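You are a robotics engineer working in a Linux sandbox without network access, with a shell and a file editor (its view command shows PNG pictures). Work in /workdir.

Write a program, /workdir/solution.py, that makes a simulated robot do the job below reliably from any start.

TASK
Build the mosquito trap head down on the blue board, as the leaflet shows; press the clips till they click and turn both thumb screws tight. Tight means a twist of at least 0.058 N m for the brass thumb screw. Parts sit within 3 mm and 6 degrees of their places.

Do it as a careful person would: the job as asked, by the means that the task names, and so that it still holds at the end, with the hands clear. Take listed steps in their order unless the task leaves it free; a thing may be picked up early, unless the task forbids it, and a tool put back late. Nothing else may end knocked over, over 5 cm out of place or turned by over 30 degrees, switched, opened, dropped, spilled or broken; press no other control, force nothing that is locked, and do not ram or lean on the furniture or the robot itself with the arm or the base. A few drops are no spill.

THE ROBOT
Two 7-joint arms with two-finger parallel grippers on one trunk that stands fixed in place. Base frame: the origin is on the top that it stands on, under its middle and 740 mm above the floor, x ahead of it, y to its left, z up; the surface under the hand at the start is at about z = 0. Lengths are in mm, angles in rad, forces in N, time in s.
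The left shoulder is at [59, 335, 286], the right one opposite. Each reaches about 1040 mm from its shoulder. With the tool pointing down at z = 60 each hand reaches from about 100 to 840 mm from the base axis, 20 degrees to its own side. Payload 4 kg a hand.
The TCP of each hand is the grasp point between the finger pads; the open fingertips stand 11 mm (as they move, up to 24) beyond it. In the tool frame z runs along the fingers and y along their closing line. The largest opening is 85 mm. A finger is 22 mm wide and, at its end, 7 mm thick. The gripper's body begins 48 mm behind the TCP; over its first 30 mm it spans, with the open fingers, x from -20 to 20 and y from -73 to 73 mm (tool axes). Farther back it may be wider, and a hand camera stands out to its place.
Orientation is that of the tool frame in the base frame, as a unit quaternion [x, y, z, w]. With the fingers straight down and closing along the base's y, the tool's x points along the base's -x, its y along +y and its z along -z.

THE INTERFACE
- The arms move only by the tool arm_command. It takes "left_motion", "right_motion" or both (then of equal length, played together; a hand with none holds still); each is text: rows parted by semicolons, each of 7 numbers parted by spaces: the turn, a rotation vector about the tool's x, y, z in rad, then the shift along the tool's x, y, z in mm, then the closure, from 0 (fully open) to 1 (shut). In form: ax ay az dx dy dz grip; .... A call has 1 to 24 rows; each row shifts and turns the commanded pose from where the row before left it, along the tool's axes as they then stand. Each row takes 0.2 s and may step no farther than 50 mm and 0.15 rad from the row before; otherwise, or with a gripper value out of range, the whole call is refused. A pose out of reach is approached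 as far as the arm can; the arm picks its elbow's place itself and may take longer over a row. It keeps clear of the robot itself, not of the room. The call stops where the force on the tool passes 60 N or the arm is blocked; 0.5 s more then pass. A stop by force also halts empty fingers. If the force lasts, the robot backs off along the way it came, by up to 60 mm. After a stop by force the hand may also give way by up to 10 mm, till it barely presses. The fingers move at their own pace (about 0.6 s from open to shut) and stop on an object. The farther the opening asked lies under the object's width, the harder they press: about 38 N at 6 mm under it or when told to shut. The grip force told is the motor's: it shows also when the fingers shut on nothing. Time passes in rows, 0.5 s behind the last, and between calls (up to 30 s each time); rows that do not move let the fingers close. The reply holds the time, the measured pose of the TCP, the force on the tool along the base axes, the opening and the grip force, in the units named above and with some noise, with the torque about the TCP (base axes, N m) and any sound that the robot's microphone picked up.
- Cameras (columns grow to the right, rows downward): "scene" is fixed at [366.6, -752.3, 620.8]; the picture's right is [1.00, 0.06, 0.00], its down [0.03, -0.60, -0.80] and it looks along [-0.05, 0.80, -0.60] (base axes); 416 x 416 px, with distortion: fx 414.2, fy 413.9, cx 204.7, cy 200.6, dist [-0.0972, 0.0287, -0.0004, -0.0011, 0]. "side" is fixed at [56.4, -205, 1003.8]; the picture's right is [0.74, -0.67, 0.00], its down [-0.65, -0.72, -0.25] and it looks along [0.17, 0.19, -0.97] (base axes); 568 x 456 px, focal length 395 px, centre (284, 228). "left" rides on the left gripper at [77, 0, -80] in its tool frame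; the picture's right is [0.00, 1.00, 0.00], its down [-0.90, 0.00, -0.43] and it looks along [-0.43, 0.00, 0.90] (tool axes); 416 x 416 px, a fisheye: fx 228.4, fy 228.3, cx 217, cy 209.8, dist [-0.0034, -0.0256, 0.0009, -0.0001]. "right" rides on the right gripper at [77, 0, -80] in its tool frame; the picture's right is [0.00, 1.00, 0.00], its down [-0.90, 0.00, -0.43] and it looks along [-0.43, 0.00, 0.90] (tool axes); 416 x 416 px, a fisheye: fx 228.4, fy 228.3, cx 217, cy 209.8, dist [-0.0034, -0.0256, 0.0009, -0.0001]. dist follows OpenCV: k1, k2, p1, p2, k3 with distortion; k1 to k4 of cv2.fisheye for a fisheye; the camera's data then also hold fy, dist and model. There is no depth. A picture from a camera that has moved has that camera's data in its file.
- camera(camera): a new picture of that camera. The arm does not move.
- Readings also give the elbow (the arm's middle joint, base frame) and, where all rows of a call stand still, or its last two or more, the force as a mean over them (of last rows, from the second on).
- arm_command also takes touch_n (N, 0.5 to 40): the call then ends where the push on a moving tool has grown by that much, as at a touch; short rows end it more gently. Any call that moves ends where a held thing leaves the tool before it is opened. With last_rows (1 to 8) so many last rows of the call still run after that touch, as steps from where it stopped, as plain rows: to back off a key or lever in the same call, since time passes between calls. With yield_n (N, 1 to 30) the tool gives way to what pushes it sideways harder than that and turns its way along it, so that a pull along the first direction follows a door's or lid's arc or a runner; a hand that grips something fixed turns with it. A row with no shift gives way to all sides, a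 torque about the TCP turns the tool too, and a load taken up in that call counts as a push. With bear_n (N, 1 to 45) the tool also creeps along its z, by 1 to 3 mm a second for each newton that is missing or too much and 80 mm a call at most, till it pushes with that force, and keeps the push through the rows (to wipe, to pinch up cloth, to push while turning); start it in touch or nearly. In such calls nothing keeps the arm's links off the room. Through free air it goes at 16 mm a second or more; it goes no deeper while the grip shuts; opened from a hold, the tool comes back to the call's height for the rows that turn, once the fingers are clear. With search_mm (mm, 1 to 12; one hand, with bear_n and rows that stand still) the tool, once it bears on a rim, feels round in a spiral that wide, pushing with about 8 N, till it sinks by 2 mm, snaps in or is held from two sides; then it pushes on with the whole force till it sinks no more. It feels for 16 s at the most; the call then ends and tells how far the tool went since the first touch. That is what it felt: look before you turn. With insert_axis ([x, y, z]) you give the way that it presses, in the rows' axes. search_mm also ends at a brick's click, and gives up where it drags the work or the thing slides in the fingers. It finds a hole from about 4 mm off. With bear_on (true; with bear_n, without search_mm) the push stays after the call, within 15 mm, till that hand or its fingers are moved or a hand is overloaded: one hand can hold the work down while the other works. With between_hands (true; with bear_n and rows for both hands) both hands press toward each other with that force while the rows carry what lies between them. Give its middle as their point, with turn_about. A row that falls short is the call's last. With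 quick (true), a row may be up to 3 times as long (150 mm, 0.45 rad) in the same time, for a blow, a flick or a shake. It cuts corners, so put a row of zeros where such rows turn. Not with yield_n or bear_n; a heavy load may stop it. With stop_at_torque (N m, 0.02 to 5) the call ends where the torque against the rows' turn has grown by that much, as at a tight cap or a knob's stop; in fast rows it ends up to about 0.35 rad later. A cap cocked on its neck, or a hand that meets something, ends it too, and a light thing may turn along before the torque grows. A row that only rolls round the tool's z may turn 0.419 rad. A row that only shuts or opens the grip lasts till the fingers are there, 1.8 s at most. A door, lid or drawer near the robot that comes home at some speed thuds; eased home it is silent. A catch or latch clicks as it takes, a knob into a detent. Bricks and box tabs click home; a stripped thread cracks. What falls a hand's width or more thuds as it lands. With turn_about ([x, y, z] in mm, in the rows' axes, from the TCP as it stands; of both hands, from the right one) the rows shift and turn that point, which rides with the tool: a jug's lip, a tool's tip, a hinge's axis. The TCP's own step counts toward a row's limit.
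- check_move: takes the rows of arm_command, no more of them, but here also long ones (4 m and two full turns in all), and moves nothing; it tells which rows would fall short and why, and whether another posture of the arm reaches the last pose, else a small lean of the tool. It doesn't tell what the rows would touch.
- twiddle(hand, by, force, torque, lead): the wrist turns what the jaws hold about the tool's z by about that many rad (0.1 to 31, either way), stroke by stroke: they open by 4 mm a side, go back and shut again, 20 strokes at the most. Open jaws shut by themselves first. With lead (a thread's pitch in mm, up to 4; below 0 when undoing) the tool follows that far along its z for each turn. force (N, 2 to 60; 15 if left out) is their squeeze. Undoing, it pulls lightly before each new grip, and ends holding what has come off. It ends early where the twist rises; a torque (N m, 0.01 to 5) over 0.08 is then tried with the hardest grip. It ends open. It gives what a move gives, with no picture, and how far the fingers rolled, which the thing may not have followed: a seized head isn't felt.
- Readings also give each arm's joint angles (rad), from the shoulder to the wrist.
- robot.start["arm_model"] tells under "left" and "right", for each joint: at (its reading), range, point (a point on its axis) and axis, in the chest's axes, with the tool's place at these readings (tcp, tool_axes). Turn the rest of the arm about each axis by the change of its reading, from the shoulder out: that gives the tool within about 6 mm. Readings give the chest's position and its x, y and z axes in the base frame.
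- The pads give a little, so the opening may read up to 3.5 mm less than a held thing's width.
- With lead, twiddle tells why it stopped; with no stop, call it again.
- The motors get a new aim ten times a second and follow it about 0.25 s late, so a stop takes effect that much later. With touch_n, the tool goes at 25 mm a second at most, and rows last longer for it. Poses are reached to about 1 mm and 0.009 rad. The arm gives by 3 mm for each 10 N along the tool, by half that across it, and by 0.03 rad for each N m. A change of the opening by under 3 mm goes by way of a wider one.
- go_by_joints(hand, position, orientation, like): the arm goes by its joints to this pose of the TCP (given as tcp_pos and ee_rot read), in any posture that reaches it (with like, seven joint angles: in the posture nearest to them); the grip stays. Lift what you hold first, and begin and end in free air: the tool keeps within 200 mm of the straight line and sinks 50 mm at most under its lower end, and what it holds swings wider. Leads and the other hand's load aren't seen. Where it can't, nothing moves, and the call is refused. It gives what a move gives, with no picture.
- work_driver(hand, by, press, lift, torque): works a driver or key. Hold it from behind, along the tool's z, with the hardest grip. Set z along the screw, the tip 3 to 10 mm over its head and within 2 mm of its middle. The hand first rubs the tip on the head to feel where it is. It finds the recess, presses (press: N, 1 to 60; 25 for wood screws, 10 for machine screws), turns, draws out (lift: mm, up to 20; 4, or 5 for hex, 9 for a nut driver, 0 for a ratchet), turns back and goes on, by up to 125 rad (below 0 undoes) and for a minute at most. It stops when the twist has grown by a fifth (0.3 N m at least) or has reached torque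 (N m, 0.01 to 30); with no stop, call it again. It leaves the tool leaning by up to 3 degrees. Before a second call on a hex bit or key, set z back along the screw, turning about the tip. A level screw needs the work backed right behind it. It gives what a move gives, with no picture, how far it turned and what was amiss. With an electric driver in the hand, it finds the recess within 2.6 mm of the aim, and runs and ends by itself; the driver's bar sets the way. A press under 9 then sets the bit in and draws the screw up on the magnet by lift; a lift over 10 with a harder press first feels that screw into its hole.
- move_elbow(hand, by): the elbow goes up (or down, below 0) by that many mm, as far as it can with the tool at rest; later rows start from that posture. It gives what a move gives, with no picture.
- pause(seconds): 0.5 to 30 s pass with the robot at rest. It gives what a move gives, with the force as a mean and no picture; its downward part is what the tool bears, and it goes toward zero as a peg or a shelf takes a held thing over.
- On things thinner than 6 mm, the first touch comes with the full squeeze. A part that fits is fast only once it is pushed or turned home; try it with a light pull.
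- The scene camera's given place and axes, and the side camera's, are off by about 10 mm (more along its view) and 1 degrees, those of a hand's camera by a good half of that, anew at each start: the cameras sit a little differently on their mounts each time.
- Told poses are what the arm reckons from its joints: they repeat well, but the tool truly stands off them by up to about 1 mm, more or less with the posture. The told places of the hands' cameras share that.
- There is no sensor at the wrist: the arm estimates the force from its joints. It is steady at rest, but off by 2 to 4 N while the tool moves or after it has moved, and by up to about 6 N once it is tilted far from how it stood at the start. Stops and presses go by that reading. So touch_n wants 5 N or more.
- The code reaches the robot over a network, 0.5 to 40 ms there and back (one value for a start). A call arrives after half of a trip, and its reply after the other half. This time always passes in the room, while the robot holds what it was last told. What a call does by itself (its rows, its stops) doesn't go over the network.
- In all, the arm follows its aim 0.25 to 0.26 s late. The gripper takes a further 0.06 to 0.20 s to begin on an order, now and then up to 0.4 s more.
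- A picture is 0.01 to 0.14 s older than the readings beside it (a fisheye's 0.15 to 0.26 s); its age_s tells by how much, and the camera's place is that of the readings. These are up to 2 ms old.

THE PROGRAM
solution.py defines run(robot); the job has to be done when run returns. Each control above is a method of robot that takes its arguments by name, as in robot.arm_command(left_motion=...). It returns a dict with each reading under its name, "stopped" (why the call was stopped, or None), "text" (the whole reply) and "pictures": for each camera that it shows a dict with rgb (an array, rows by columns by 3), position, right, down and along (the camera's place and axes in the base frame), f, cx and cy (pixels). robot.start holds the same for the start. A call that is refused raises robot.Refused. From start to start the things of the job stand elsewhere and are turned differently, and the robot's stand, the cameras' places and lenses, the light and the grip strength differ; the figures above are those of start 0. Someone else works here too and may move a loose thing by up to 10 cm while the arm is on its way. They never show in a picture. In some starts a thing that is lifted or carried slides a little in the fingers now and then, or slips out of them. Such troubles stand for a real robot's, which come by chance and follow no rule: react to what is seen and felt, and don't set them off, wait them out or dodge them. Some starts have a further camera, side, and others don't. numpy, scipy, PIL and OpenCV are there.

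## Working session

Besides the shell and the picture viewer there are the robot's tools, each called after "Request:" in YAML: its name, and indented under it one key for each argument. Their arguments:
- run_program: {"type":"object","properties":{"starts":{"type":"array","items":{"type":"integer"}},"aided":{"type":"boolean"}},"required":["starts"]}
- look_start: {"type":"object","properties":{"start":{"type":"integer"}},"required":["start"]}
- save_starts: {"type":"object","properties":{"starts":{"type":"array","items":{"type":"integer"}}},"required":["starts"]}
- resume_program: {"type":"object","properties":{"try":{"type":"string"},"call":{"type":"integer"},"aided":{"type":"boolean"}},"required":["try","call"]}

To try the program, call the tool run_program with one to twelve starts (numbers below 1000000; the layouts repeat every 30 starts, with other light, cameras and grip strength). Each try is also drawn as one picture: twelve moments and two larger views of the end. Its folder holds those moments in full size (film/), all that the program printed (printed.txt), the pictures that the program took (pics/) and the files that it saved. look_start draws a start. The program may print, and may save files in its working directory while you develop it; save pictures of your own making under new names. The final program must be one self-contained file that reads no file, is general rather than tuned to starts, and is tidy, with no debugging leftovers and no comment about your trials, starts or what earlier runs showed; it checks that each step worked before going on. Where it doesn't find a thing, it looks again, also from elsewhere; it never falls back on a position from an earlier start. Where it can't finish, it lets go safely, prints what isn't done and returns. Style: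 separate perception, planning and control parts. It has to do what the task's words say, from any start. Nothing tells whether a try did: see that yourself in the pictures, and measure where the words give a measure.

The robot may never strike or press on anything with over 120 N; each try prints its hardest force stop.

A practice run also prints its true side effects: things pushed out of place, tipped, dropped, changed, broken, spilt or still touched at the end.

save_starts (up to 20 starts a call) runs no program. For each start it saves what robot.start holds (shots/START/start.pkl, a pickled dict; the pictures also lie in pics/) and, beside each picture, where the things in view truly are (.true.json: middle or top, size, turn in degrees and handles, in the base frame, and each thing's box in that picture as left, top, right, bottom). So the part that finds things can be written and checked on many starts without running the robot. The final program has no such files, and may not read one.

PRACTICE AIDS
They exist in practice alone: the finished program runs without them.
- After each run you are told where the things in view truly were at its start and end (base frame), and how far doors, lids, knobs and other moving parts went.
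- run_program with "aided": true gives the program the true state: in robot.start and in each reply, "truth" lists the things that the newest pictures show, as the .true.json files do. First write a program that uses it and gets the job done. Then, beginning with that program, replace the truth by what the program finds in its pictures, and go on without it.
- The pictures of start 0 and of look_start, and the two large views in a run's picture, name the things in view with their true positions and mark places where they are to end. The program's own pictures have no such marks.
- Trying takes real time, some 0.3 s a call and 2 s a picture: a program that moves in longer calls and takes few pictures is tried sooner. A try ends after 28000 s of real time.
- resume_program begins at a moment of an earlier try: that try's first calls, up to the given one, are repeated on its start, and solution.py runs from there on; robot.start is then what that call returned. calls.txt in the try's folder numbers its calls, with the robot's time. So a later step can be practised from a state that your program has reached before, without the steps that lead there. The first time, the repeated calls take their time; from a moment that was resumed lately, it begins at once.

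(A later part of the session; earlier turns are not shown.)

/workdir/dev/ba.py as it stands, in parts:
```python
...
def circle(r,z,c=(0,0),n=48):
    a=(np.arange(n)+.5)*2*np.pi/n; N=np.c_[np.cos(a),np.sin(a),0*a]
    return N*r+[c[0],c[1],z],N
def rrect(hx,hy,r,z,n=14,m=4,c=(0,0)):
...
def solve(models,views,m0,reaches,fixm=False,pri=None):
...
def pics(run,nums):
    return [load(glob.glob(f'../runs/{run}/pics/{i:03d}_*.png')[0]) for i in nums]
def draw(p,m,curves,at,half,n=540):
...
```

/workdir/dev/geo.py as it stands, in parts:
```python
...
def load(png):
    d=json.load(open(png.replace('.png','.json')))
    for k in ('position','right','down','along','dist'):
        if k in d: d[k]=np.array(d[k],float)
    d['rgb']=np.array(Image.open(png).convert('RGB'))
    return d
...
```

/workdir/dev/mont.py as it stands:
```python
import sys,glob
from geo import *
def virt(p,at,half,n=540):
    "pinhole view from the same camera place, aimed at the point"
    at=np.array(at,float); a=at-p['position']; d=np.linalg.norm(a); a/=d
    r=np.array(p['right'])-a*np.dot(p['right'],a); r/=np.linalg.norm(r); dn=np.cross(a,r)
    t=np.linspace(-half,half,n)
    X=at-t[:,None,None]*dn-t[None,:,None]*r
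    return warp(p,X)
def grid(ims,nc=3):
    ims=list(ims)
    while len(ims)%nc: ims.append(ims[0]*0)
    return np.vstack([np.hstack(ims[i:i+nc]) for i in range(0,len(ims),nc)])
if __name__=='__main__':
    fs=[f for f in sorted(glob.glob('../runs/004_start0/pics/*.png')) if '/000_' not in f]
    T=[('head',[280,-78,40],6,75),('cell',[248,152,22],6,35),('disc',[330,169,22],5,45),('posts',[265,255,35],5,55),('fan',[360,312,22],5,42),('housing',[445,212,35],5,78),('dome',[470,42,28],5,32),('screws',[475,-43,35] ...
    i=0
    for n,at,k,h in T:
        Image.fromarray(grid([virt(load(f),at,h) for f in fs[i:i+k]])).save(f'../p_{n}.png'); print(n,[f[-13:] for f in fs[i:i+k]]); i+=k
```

View /workdir/v.png

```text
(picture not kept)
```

```bash
cd /workdir/dev && cat > ba3.py <<'EOF'
from ba import *
from mont import grid
R='004_start0'
mL=np.load('mL.npy'); mR=np.load('mR.npy')
diag=lambda x,y,a,r,z,s=(1,-1):[(*circle(r,z,(x+k*a,y+k*a),16),None) for k in s]
def pol(cs,p): return [(P,N,p) for P,N,_ in cs]
M={'housing':(dict(x=445,y=212,z=50,r=18,a=41.5,rb=5.5,rh=2.5,zb=49,rg=25,zg=24.5),lambda x,y,z,r,a,rb,rh,zb,rg,zg:[(*rrect(55,55,r,z,c=(x,y)),1)]+pol(diag(x,y,a,rb,zb),1)+pol(diag(x,y,a,rh,zb),-1)+[(*circle(rg,zg,(x,y)),-1)]),
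 'disc':(dict(x=330,y=169,z=13.6,rr=19,zr=17),lambda x,y,z,rr,zr:[(*circle(36,z,(x,y)),0),(*circle(rr,zr,(x,y)),1)]),
 'head':(dict(x=300,y=-78,z=40,r=18,rc=36.5,rw=31,zw=36),lambda x,y,z,r,rc,rw,zw:[(*rrect(55,55,r,z,c=(x,y)),1),(*circle(rc,z,(x,y)),-1),(*circle(rw,zw,(x,y)),-1)]),
 'post':(dict(x=265,y=232,z=48,hx=30,hy=7,t=2.3,r=3),lambda x,y,z,hx,hy,t,r:[c for yy in (y,y+45) for c in [(*rrect(hx,hy,r,z,8,2,c=(x,yy)),1),(*rrect(hx-t,hy-t,.5,z,8,1,c=(x,yy)),-1)]]),
 'fan':(dict(x=360,y=312,z=27,h=25,r=2,rh=9),lambda x,y,z,h,r,rh:[(*rrect(h,h,r,z,c=(x,y)),-1),(*circle(rh,z,(x,y)),1)]),
}
V=[(p,['housing']) for p in pics(R,[73,75,77,80,82])]+[(p,['disc']) for p in pics(R,[35,37,39,42,44])]+[(p,['head']) for p in pics(R,[5,7,9,12,14,16])]+[(p,['post']) for p in pics(R,[47,50,52,54,57])]+[(p,['fan']) for p in pics(R,[60,62,65,67,69])]
V+=[(load(f'../runs/{R}/pics/000_left.png'),['housing','disc'])]
m,D,C=solve(M,V,mL,[3,2,1.5,1.5]); np.save('mL.npy',m)
ims=[draw(V[i][0],m,C[V[i][1][0]],[D[V[i][1][0]][k] for k in 'xyz'],h,400) for i,h in ((2,75),(6,45),(11,70))]
four=lambda x,y,a,r,z:[(*circle(r,z,(x+k*a,y+j*a),12),1) for k in (1,-1) for j in (1,-1)]
M={'cage':(dict(x=435,y=-178,z=70,r=18,t=2.5),lambda x,y,z,r,t:[(*rrect(55,55,r,z,c=(x,y)),1),(*rrect(55-t,55-t,r-t,z,c=(x,y)),-1)]),
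'plate':(dict(x=435,y=-321,z=20,r=18,a=37,rs=2.5,zs=26,rk=17.5,zk=31),lambda x,y,z,r,a,rs,zs,rk,zk:[(*rrect(55,55,r,z,c=(x,y)),1),(*circle(rk,zk,(x,y)),1)]+four(x,y,a,rs,zs)),
'cover':(dict(x=281,y=-238,z=26,r=18,a=41.5,rh=2.5,rk=15,zk=70),lambda x,y,z,r,a,rh,rk,zk:[(*rrect(55,55,r,z,c=(x,y)),1),(*circle(rk,zk,(x,y)),1)]+pol(diag(x,y,a,rh,z),-1))}
V=[(p,['cage']) for p in pics(R,[112,115,117,119,122])]+[(p,['plate']) for p in pics(R,[125,127,130,132,134])]+[(p,['cover']) for p in pics(R,[150,152,154,157,159])]
V+=[(load(f'../runs/{R}/pics/000_right.png'),['cage','plate'])]
m,D,C=solve(M,V,mR,[3,2,1.5,1.5]); np.save('mR.npy',m)
ims+=[draw(V[i][0],m,C[V[i][1][0]],[D[V[i][1][0]][k] for k in 'xyz'],75,400) for i in (4,9,14)]
Image.fromarray(grid(ims)).save('../v.png')
EOF
python3 ba3.py; cd ..; tail -3 runs/011_start0/calls.txt
```

```text
mount [ 2.51 -0.78  4.75  1.75  1.2  -0.15] med 0.322
housing {'x': 445.44, 'y': 212.23, 'z': 49.01, 'r': 17.92, 'a': 41.04, 'rb': 5.98, 'rh': 2.56, 'zb': 48.41, 'rg': 24.16, 'zg': 22.78}
disc {'x': 330.37, 'y': 169.04, 'z': 12.39, 'rr': 18.97, 'zr': 19.11}
head {'x': 300.1, 'y': -77.62, 'z': 39.08, 'r': 18.46, 'rc': 36.85, 'rw': 31.61, 'zw': 35.87}
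post {'x': 263.9, 'y': 232.3, 'z': 47.32, 'hx': 31.75, 'hy': 7.15, 't': 2.81, 'r': 43.51}
fan {'x': 360.48, 'y': 312.25, 'z': 26.43, 'h': 25.06, 'r': 3.32, 'rh': 9.1}
mount [ 2.07 -1.92 10.78  0.99 -0.84 -0.07] med 0.394
cage {'x': 435.49, 'y': -178.21, 'z': 70.66, 'r': 18.47, 't': 2.54}
plate {'x': 435.58, 'y': -321.18, 'z': 20.14, 'r': 18.89, 'a': 37.2, 'rs': 1.99, 'zs': 23.77, 'rk': 17.02, 'zk': 31.03}
cover {'x': 281.43, 'y': -237.64, 'z': 27.02, 'r': 18.52, 'a': 41.06, 'rh': 2.56, 'rk': 14.91, 'zk': 70.28}
160 223.6 s arm_command
161 224.7 s arm_command
162 224.7 s camera
```

View /workdir/v.png

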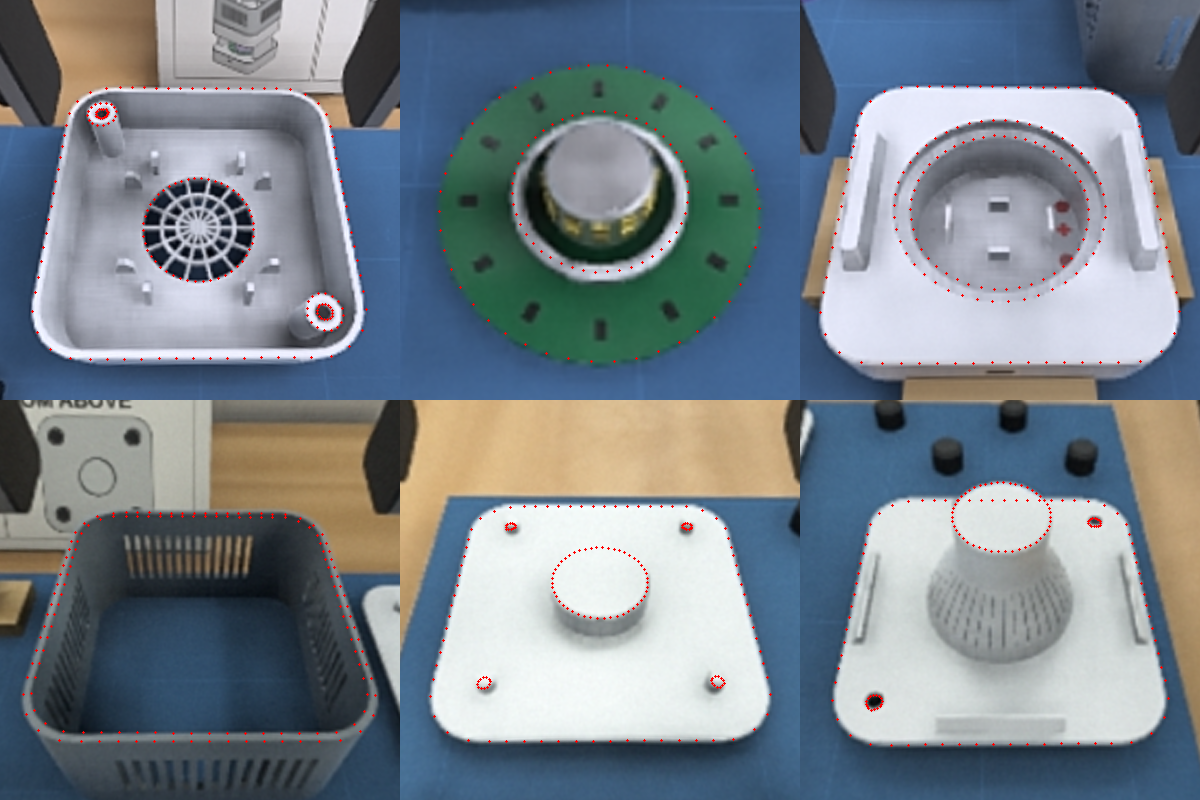

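```bash
cd /workdir; ls; ls runs; cat dev/ctl1.py; cat solution.py | tail -120
```

```text
big_left.png
big_right.png
big_scene.png
big_side.png
dev
m_scene.png
p_cage.png
p_cell.png
p_cover.png
p_disc.png
p_dome.png
p_fan.png
p_feet.png
p_head.png
p_housing.png
p_plate.png
p_posts.png
p_screws.png
pics
runs
shots
solution.py
start0
v.png
v0.png
v1.png
v2.png
003_start0
004_start0
005_start0
006_start0
007_start0
008_start0
009_start0
010_start0
011_start0
import numpy as np
from scipy.spatial.transform import Rotation as Rot
import builtins
def print(*a):
    with open('log.txt','a') as f: f.write(' '.join(' '.join(map(str,a)).split())+'\n')
DOWN=np.diag([-1.,1,-1])
def orient(yaw=0,pitch=0,roll=0):
    return Rot.from_euler('z',yaw,degrees=True).as_matrix()@Rot.from_euler('y',-pitch,degrees=True).as_matrix()@Rot.from_euler('x',roll,degrees=True).as_matrix()@DOWN
def tip(w): return 10.3+np.sqrt(57.15**2-(w/2-4.9)**2)-43
class Hand:
    def __init__(s,robot,name):
        s.robot=robot;s.name=name;s.r=robot.start
        s.grip=max(0,1-s.w/85) if s.r[name+'_finger_force']<5 else max(0,min(1,1-(s.w-8)/85))
        s.sync()
    def sync(s): s.cp,s.cR=s.p,s.R
    @property
    def p(s): return np.array(s.r[s.name+'_tcp_pos'])
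    @property
    def R(s): return Rot.from_quat(s.r[s.name+'_ee_rot']).as_matrix()
    @property
    def F(s): return np.array(s.r[s.name+'_contact_force'])
    @property
    def w(s): return s.r[s.name+'_grip_width']
    def log(s,tag):
        known=('clock','left_','right_','chest','left joints','right joints')
        extra=[l for l in s.r['text'].split('\n') if not l.startswith(known)]; extra=[l[:17] if 'as much as was asked' in l else l for l in extra]
        print(f"{s.r['clock']:6.1f} {s.name[0]} {tag:8s}",s.p,'e',np.round(s.p-s.cp,1),np.round(np.degrees(Rot.from_matrix(s.R@s.cR.T).as_rotvec()),1),'F',s.F,'w',s.w,s.r[s.name+'_finger_force'],'el',int(s.r[s.name+'_elbow'][1]),extra or '')
    def rows(s,p1,R1,step):
        p0,R0=s.cp,s.cR
        rv=Rot.from_matrix(R0.T@R1).as_rotvec()
        n=int(max(1,np.ceil(np.linalg.norm(p1-p0)/step),np.ceil(np.linalg.norm(rv)/.145)))
        out=[];R=R0
        for i in range(n):
            out.append([*(rv/n),*(R.T@(p1-p0)/n),s.grip]); R=R@Rot.from_rotvec(rv/n).as_matrix()
        s.cp,s.cR=p1,R1
        return out
    def send(s,rows,tag='',**kw):
        for i in range(0,len(rows),24):
            s.r=s.robot.arm_command(**{s.name+'_motion':'; '.join(' '.join(f'{v:.5f}' for v in r) for r in rows[i:i+24])},**kw)
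            if s.r['stopped']: break
        if tag!='q2' and (tag not in ('grip','q') or s.r['stopped'] or 'heard' in s.r['text'] or (tag=='grip' and s.r[s.name+'_finger_force']>5)): s.log(tag)
        if s.r['stopped'] or 'bear_n' in kw: s.sync()
        return s.r
    def still(s,n): return [[0]*6+[s.grip]]*n
    def go(s,*ps,R=None,step=45,still=0,tag='go',**kw):
        rows=[]
        for p in ps: rows+=s.rows(np.array(p,float),s.cR if R is None else R,step)
        return s.send(rows+s.still(still),tag,**kw)
    def dz(s,d,step=45,**kw): return s.go(s.cp+[0,0,d],step=step,**kw)
    def open(s,w):
        s.grip=float(np.clip(1-w/85,0,1)); return s.send(s.still(1),'grip')
    def snap(s): return s.robot.camera(camera=s.name)['pictures'][s.name]
    def travel(s,p,R,z=150):
        z=max(z,p[2]); rows=[]
        if s.cp[2]<z: rows+=s.rows(np.r_[s.cp[:2],z],s.cR,45)
        rows+=s.rows(np.r_[p[:2],z],R,45)
        if p[2]<z: rows+=s.rows(np.array(p,float),R,30)
        s.send(rows+s.still(2),'travel')
    def home(s,p,yaw=0):
        sg=1 if s.name=='left' else -1
        j1=-np.arctan2(p[1]-sg*333,p[0]-60)*sg
        like=[j1,.4,0,1.8,0,1.,np.pi/2-sg*j1-np.radians(yaw)]
        s.r=s.robot.go_by_joints(hand=s.name,position=list(map(float,p)),orientation=Rot.from_matrix(orient(yaw)).as_quat().tolist(),like=like)
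        s.sync(); s.log('home'); print(np.round(like,2),s.r[s.name+'_joint angles'])
    def cam(s,at,R,dist,z=150):
        along=R@np.array([-0.43,0,0.903]); c=np.array(at)-along*dist
        s.travel(c-R@np.array([77,0,-80.]),R,z)
        return s.snap()
    def push(s,F,**kw):
        return s.send(s.still(10),f'bear{F}',bear_n=F,**kw)
    def press(s,*Fs,d=22):
        for F in Fs: s.dz(-d,step=1,touch_n=F,tag=f'press{F}')
    def pull(s,d=2.5): s.dz(d,step=1,still=2,tag='pull'); s.dz(-d,tag='q')
    def pick(s,xy,zt,w,R,wide=14,z=130):
        s.open(min(85,w+wide)); p=np.r_[xy,zt]-R[:,2]*tip(w); s.travel(p+[0,0,35],R,z); s.snap()
        s.go(p,step=10,still=1); s.open(max(0,w-10))
    def bring(s,xy,zt,w,R,z=130,h=14):
        p=np.r_[xy,zt]-R[:,2]*tip(w); s.travel(p+[0,0,h],R,z); s.snap(); s.dz(6-h,step=5,tag='q')
    def leave(s,w,h=45):
        s.open(w); s.dz(h,still=2,tag='q'); s.snap()
HX,HY=300.,-78.
def curve(H,steps,tag=''):
    out=[]
    for d in steps:
        H.dz(d,step=1,still=2,tag='q2'); t=H.r['text']
        out.append(f"{H.cp[2]:.1f}/{H.p[2]:.1f}/{H.r[H.name+'_mean force'][2]:.1f}"+(' *'+t.split('heard:')[1].split('\n')[0] if 'heard' in t else ''))
    print(tag,' | '.join(out))
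def home_in(H,xy,z,Fs=(5,8,12,16,22),R=None):
    H.open(0); H.travel([*xy,z+23.7+6],H.cR if R is None else R,H.cp[2])
    for F in Fs:
        H.press(F)
        if 'heard' in H.r['text']: break
    H.dz(35,tag='q'); H.open(70); H.dz(1,still=2,tag='q'); H.snap()
def setdown(H,xy,zt,w,R,z=130,h=14,gap=2.5):
    p=np.r_[xy,zt]-R[:,2]*tip(w); H.travel(p+[0,0,h],R,z); H.snap(); H.go(p+[0,0,gap],step=1.5,touch_n=5,tag='set')
import numpy as np
from scipy.spatial.transform import Rotation as Rot
import builtins
def print(*a):
    with open('log.txt','a') as f: f.write(' '.join(' '.join(map(str,a)).split())+'\n')
DOWN=np.diag([-1.,1,-1])
def orient(yaw=0,pitch=0,roll=0):
    return Rot.from_euler('z',yaw,degrees=True).as_matrix()@Rot.from_euler('y',-pitch,degrees=True).as_matrix()@Rot.from_euler('x',roll,degrees=True).as_matrix()@DOWN
def tip(w): return 10.3+np.sqrt(57.15**2-(w/2-4.9)**2)-43
class Hand:
    def __init__(s,robot,name):
        s.robot=robot;s.name=name;s.r=robot.start
        s.grip=max(0,1-s.w/85) if s.r[name+'_finger_force']<5 else max(0,min(1,1-(s.w-8)/85))
        s.sync()
    def sync(s): s.cp,s.cR=s.p,s.R
    @property
    def p(s): return np.array(s.r[s.name+'_tcp_pos'])
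    @property
    def R(s): return Rot.from_quat(s.r[s.name+'_ee_rot']).as_matrix()
    @property
    def F(s): return np.array(s.r[s.name+'_contact_force'])
    @property
    def w(s): return s.r[s.name+'_grip_width']
    def log(s,tag):
        known=('clock','left_','right_','chest','left joints','right joints')
        extra=[l for l in s.r['text'].split('\n') if not l.startswith(known)]; extra=[l[:17] if 'as much as was asked' in l else l for l in extra]
        print(f"{s.r['clock']:6.1f} {s.name[0]} {tag:8s}",s.p,'e',np.round(s.p-s.cp,1),np.round(np.degrees(Rot.from_matrix(s.R@s.cR.T).as_rotvec()),1),'F',s.F,'w',s.w,s.r[s.name+'_finger_force'],'el',int(s.r[s.name+'_elbow'][1]),extra or '')
    def rows(s,p1,R1,step):
        p0,R0=s.cp,s.cR
        rv=Rot.from_matrix(R0.T@R1).as_rotvec()
        n=int(max(1,np.ceil(np.linalg.norm(p1-p0)/step),np.ceil(np.linalg.norm(rv)/.145)))
        out=[];R=R0
        for i in range(n):
            out.append([*(rv/n),*(R.T@(p1-p0)/n),s.grip]); R=R@Rot.from_rotvec(rv/n).as_matrix()
        s.cp,s.cR=p1,R1
        return out
    def send(s,rows,tag='',**kw):
        for i in range(0,len(rows),24):
            s.r=s.robot.arm_command(**{s.name+'_motion':'; '.join(' '.join(f'{v:.5f}' for v in r) for r in rows[i:i+24])},**kw)
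            if s.r['stopped']: break
        if tag!='q2' and (tag not in ('grip','q') or s.r['stopped'] or 'heard' in s.r['text'] or (tag=='grip' and s.r[s.name+'_finger_force']>5)): s.log(tag)
        if s.r['stopped'] or 'bear_n' in kw: s.sync()
        return s.r
    def still(s,n): return [[0]*6+[s.grip]]*n
    def go(s,*ps,R=None,step=45,still=0,tag='go',**kw):
        rows=[]
        for p in ps: rows+=s.rows(np.array(p,float),s.cR if R is None else R,step)
        return s.send(rows+s.still(still),tag,**kw)
    def dz(s,d,step=45,**kw): return s.go(s.cp+[0,0,d],step=step,**kw)
    def open(s,w):
        s.grip=float(np.clip(1-w/85,0,1)); return s.send(s.still(1),'grip')
    def snap(s): return s.robot.camera(camera=s.name)['pictures'][s.name]
    def travel(s,p,R,z=150):
        z=max(z,p[2]); rows=[]
        if s.cp[2]<z: rows+=s.rows(np.r_[s.cp[:2],z],s.cR,45)
        rows+=s.rows(np.r_[p[:2],z],R,45)
        if p[2]<z: rows+=s.rows(np.array(p,float),R,30)
        s.send(rows+s.still(2),'travel')
    def home(s,p,yaw=0):
        sg=1 if s.name=='left' else -1
        j1=-np.arctan2(p[1]-sg*333,p[0]-60)*sg
        like=[j1,.4,0,1.8,0,1.,np.pi/2-sg*j1-np.radians(yaw)]
        s.r=s.robot.go_by_joints(hand=s.name,position=list(map(float,p)),orientation=Rot.from_matrix(orient(yaw)).as_quat().tolist(),like=like)
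        s.sync(); s.log('home'); print(np.round(like,2),s.r[s.name+'_joint angles'])
    def cam(s,at,R,dist,z=150):
        along=R@np.array([-0.43,0,0.903]); c=np.array(at)-along*dist
        s.travel(c-R@np.array([77,0,-80.]),R,z)
        return s.snap()
    def push(s,F,**kw):
        return s.send(s.still(10),f'bear{F}',bear_n=F,**kw)
    def press(s,*Fs,d=22):
        for F in Fs: s.dz(-d,step=1,touch_n=F,tag=f'press{F}')
    def pull(s,d=2.5): s.dz(d,step=1,still=2,tag='pull'); s.dz(-d,tag='q')
    def pick(s,xy,zt,w,R,wide=14,z=130):
        s.open(min(85,w+wide)); p=np.r_[xy,zt]-R[:,2]*tip(w); s.travel(p+[0,0,35],R,z); s.snap()
        s.go(p,step=10,still=1); s.open(max(0,w-10))
    def bring(s,xy,zt,w,R,z=130,h=14):
        p=np.r_[xy,zt]-R[:,2]*tip(w); s.travel(p+[0,0,h],R,z); s.snap(); s.dz(6-h,step=5,tag='q')
    def leave(s,w,h=45):
        s.open(w); s.dz(h,still=2,tag='q'); s.snap()
HX,HY=300.,-78.
def curve(H,steps,tag=''):
    out=[]
    for d in steps:
        H.dz(d,step=1,still=2,tag='q2'); t=H.r['text']
        out.append(f"{H.cp[2]:.1f}/{H.p[2]:.1f}/{H.r[H.name+'_mean force'][2]:.1f}"+(' *'+t.split('heard:')[1].split('\n')[0] if 'heard' in t else ''))
    print(tag,' | '.join(out))
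def home_in(H,xy,z,Fs=(5,8,12,16,22),R=None):
    H.open(0); H.travel([*xy,z+23.7+6],H.cR if R is None else R,H.cp[2])
    for F in Fs:
        H.press(F)
        if 'heard' in H.r['text']: break
    H.dz(35,tag='q'); H.open(70); H.dz(1,still=2,tag='q'); H.snap()
def setdown(H,xy,zt,w,R,z=130,h=14,gap=2.5):
    p=np.r_[xy,zt]-R[:,2]*tip(w); H.travel(p+[0,0,h],R,z); H.snap(); H.go(p+[0,0,gap],step=1.5,touch_n=5,tag='set')
def run(robot):
    L=Hand(robot,'left');R=Hand(robot,'right')
    R.go([400,-350,280]); L.r=robot.move_elbow(hand='left',by=100); L.sync()
    O=orient(90); print('cell')
    L.pick([248,152],18,18,O); setdown(L,[HX,HY],22,18,O,h=25,gap=5); L.leave(26,25); home_in(L,[HX,HY],39)
    O=orient(0); print('disc')
    L.pick([330,169],21,22,O); setdown(L,[HX,HY],45,22,O); L.leave(40,25); home_in(L,[HX,HY],58)
    print('dome')
    L.pick([470,42],22,44,orient(90)); setdown(L,[HX,HY],48,44,orient(90),h=28); L.leave(60,30); home_in(L,[HX,HY],66)
    O=orient(0,-15)
    for y0,y1 in ((232,HY-46),(277,HY+46)):
        print('post')
        L.pick([265,y0],35,14,O,wide=12); setdown(L,[HX,y1],63,14,O,h=20); L.leave(26,25); home_in(L,[HX,y1],78,R=orient(0))
    O=orient(0); print('housing')
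    L.pick([445,212-53.7],36,2.5,O,wide=18); setdown(L,[HX,HY-53.7],92.5,2.5,O,z=150,h=20); L.leave(20,30); home_in(L,[HX,HY],84)
    print('fan')
    L.pick([360,312],17,50,O,wide=14,z=180); setdown(L,[HX,HY],86,50,O,z=180,h=35); L.leave(58,45); home_in(L,[HX,HY],98)
    L.travel([380,200,250],O)
    print('cover')
    R.pick([280,-238],56,28,O,z=180); R.travel([280,-238,200],O,200); R.snap()
    L.cam([280,-238,150],orient(-90,75),260,z=150); L.travel([380,200,250],O)
    setdown(R,[HX,HY],139,28,O,z=200,h=20,gap=3); R.leave(50,30); home_in(R,[HX,HY],156)
```

```bash
cd /workdir; cat dev/geo.py; cat dev/ba.py; cat dev/last.py; cat dev/mont.py
```

```text
import numpy as np, cv2, json, pickle
from PIL import Image
def load(png):
    d=json.load(open(png.replace('.png','.json')))
    for k in ('position','right','down','along','dist'):
        if k in d: d[k]=np.array(d[k],float)
    d['rgb']=np.array(Image.open(png).convert('RGB'))
    return d
def Rof(p):
    R=np.array([p['right'],p['down'],p['along']],float)
    u,_,v=np.linalg.svd(R); return u@v
def project(p,X):
    X=np.asarray(X,float); sh=X.shape[:-1]
    c=(X.reshape(-1,3)-p['position'])@Rof(p).T
    m=p.get('model'); k=p.get('dist')
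    if m=='fisheye':
        r=np.hypot(c[:,0],c[:,1])+1e-12; t=np.arctan2(r,c[:,2])
        td=t*(1+k[0]*t**2+k[1]*t**4+k[2]*t**6+k[3]*t**8)
        x,y=c[:,0]/r*td,c[:,1]/r*td
    else:
        x,y=c[:,0]/c[:,2],c[:,1]/c[:,2]
        if m=='radial':
            r2=x*x+y*y; s=1+k[0]*r2+k[1]*r2**2+k[4]*r2**3
            x,y=x*s+2*k[2]*x*y+k[3]*(r2+2*x*x), y*s+k[2]*(r2+2*y*y)+2*k[3]*x*y
    return np.stack([p['cx']+p['f']*x,p['cy']+p.get('fy',p['f'])*y],-1).reshape(*sh,2)
def ray(p,uv):
    uv=np.asarray(uv,float).reshape(-1,1,2)
    K=np.array([[p['f'],0,p['cx']],[0,p.get('fy',p['f']),p['cy']],[0,0,1]])
    m=p.get('model')
    if m=='fisheye': n=cv2.fisheye.undistortPoints(uv,K,np.array(p['dist']))
    else: n=cv2.undistortPoints(uv,K,np.array(p['dist']) if m else None)
    d=np.c_[n.reshape(-1,2),np.ones(len(n))]@Rof(p)
    return d/np.linalg.norm(d,axis=1,keepdims=True)
def onplane(p,uv,z):
    d=ray(p,uv); return p['position']+d*((z-p['position'][2])/d[:,2:3])
def tri(ps,uvs):
    A=np.zeros((3,3));b=np.zeros(3)
    for p,uv in zip(ps,uvs):
        d=ray(p,uv)[0]; M=np.eye(3)-np.outer(d,d); A+=M;b+=M@p['position']
    return np.linalg.solve(A,b)
def warp(p,X,interp=cv2.INTER_CUBIC):
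    uv=project(p,X).astype(np.float32)
    return cv2.remap(p['rgb'],uv[...,0],uv[...,1],interp)
def ortho(p,cx,cy,z,hx,hy,res):
    "top view: picture up = +x, picture left = +y"
    xs=cx+hx-(np.arange(int(2*hx/res))+.5)*res; ys=cy+hy-(np.arange(int(2*hy/res))+.5)*res
    X=np.stack(np.broadcast_arrays(xs[:,None],ys[None,:],z),-1)
    return warp(p,X)
"offline bundle adjustment: camera mount + part dimensions"
import glob,sys
from geo import *
from scipy.spatial.transform import Rotation as Rot
from scipy.optimize import least_squares
from scipy.ndimage import map_coordinates, gaussian_filter
def circle(r,z,c=(0,0),n=48):
    a=(np.arange(n)+.5)*2*np.pi/n; N=np.c_[np.cos(a),np.sin(a),0*a]
    return N*r+[c[0],c[1],z],N
def rrect(hx,hy,r,z,n=14,m=4,c=(0,0)):
    P=[];N=[]
    for k in range(4):
        a=k*np.pi/2; u=np.array([np.cos(a),np.sin(a),0]); v=np.array([-np.sin(a),np.cos(a),0])
        h,w=(hx,hy) if k%2==0 else (hy,hx)
        for t in (np.arange(n)+.5)/n*2-1: P.append(u*h+v*t*(w-r)); N.append(u)
        for t in (np.arange(m)+.5)/m*np.pi/2:
            d=u*np.cos(t)+v*np.sin(t); P.append(u*(h-r)+v*(w-r)+d*r); N.append(d)
    return np.array(P)+[c[0],c[1],z],np.array(N)
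def corrected(p,m):
    q=dict(p); R=Rof(p); q['position']=p['position']+m[:3]@R
    R2=Rot.from_rotvec(m[3:6]/200).as_matrix()@R
    q['right'],q['down'],q['along']=R2
    if len(m)>6: q['f']=p['f']+m[6];q['fy']=p['fy']+m[6]
    return q
def measure(p,P,N,reach,pol=0):
    uv=project(p,P); T=np.cross([0,0,1],N); t=project(p,P+T*.1)-uv; n=np.c_[t[:,1],-t[:,0]]; n/=np.linalg.norm(n,axis=1,keepdims=True)
    n*=np.sign(((project(p,P+N*.1)-uv)*n).sum(1))[:,None]
    s=np.arange(-reach,reach+.01,.25); Q=uv[:,None]+s[None,:,None]*n[:,None]
    im=p.setdefault('sm',cv2.GaussianBlur(p['rgb'].astype(np.float32),(0,0),.6))
    f=lambda Q: cv2.remap(im,Q[...,0].astype(np.float32),Q[...,1].astype(np.float32),cv2.INTER_CUBIC)
    d=f(Q+.5*n[:,None])-f(Q-.5*n[:,None])
    g=np.linalg.norm(d,axis=2)
    if pol: g=g*(d.sum(2)*pol<0)
    k=g.argmax(1); ok=(k>0)&(k<len(s)-1)&(g.max(1)>8); k=np.clip(k,1,len(s)-2); i=np.arange(len(k))
    a,b,c=g[i,k-1],g[i,k],g[i,k+1]; o=s[k]+.25*.5*(a-c)/(a-2*b+c-1e-9)
    return uv+n*o[:,None],n,ok
def solve(models,views,m0,reaches,fixm=False,pri=None):
    "models: name->(param dict, fn->list of (P,N,pol)); views: list of (pic,[names])"
    keys=[(n,k) for n in models for k in models[n][0]]
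    x=np.r_[m0,[models[n][0][k] for n,k in keys]]; nm=len(m0); x0=x.copy()
    def build(x):
        D={n:{} for n in models}
        for (n,k),v in zip(keys,x[nm:]): D[n][k]=v
        return D,{n:models[n][1](**D[n]) for n in models}
    for reach in reaches:
        D,C=build(x); obs=[]
        for p,names in views:
            q=corrected(p,x[:nm])
            obs.append([(n,j,*measure(q,P,N,reach,pol)) for n in names for j,(P,N,pol) in enumerate(C[n])]); p['sm']=q['sm']
        def res(x):
            D,C=build(x); out=[]
            for (p,_),ob in zip(views,obs):
                q=corrected(p,x[:nm])
                for n,j,uv,nn,ok in ob: out.append(((project(q,C[n][j][0])-uv)*nn).sum(1)[ok])
            out.append((x-x0)*.05); out.append((x-x0)[:nm]*(100 if fixm else 0))
            return np.concatenate(out)
        r=least_squares(res,x,loss='cauchy',f_scale=max(.35,reach/5),max_nfev=8); x=r.x
    D,C=build(x)
    print('mount',np.round(x[:nm],2),'med',np.median(abs(r.fun)).round(3))
    for n in D: print(n,{k:round(float(v),2) for k,v in D[n].items()})
    return x[:nm],D,C
def pics(run,nums):
    return [load(glob.glob(f'../runs/{run}/pics/{i:03d}_*.png')[0]) for i in nums]
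def draw(p,m,curves,at,half,n=540):
    q=corrected(p,m); at=np.array(at,float); a=at-q['position']; d=np.linalg.norm(a); a/=d
    r=np.array(q['right'])-a*np.dot(q['right'],a); r/=np.linalg.norm(r); dn=np.cross(a,r)
    t=np.linspace(-half,half,n); im=warp(q,at-t[:,None,None]*dn-t[None,:,None]*r).copy()
    for P,N,_ in curves:
        v=P-q['position']; v=v/(v@a)[:,None]*d
        for u,w in zip(-v@r,-v@dn): cv2.circle(im,(int(round((u/half+1)/2*(n-1))),int(round((w/half+1)/2*(n-1)))),1,(255,0,0),-1)
    return im
"montage of the hand pictures of a run: last.py [run] [first] [count]"
import sys,glob,numpy as np,cv2
from PIL import Image
d=sorted(glob.glob('/workdir/runs/'+(sys.argv[1] if len(sys.argv)>1 else '')+'*'))[-1]
fs=[f for f in sorted(glob.glob(d+'/pics/*.png'),key=lambda f:int(f.split('/')[-1].split('_')[0])) if '/000_' not in f]
if len(sys.argv)>2:
    if ',' in sys.argv[2]: fs=[f for f in fs if int(f.split('/')[-1].split('_')[0]) in eval(sys.argv[2])]
    else: fs=fs[int(sys.argv[2]):][:int(sys.argv[3]) if len(sys.argv)>3 else 99]
ims=[]
for f in fs:
    a=np.array(Image.open(f).convert('RGB'))[90:370,72:352].copy(); cv2.putText(a,f.split('/')[-1][:-4],(2,12),0,.45,(255,255,0),1); ims.append(a)
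nc=5
while len(ims)%nc: ims.append(ims[0]*0)
Image.fromarray(np.vstack([np.hstack(ims[i:i+nc]) for i in range(0,len(ims),nc)])).save('/workdir/v.png')
import sys,glob
from geo import *
def virt(p,at,half,n=540):
    "pinhole view from the same camera place, aimed at the point"
    at=np.array(at,float); a=at-p['position']; d=np.linalg.norm(a); a/=d
    r=np.array(p['right'])-a*np.dot(p['right'],a); r/=np.linalg.norm(r); dn=np.cross(a,r)
    t=np.linspace(-half,half,n)
    X=at-t[:,None,None]*dn-t[None,:,None]*r
    return warp(p,X)
def grid(ims,nc=3):
    ims=list(ims)
    while len(ims)%nc: ims.append(ims[0]*0)
    return np.vstack([np.hstack(ims[i:i+nc]) for i in range(0,len(ims),nc)])
if __name__=='__main__':
    fs=[f for f in sorted(glob.glob('../runs/004_start0/pics/*.png')) if '/000_' not in f]
    T=[('head',[280,-78,40],6,75),('cell',[248,152,22],6,35),('disc',[330,169,22],5,45),('posts',[265,255,35],5,55),('fan',[360,312,22],5,42),('housing',[445,212,35],5,78),('dome',[470,42,28],5,32),('screws',[475,-43,35],5,50),('cage',[435,-178,50],5,85),('plate',[435,-321,22],5,72),('feet',[290,-350,20],5,70),('cover',[280,-238,35],5,75)]
    i=0
    for n,at,k,h in T:
        Image.fromarray(grid([virt(load(f),at,h) for f in fs[i:i+k]])).save(f'../p_{n}.png'); print(n,[f[-13:] for f in fs[i:i+k]]); i+=k
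```

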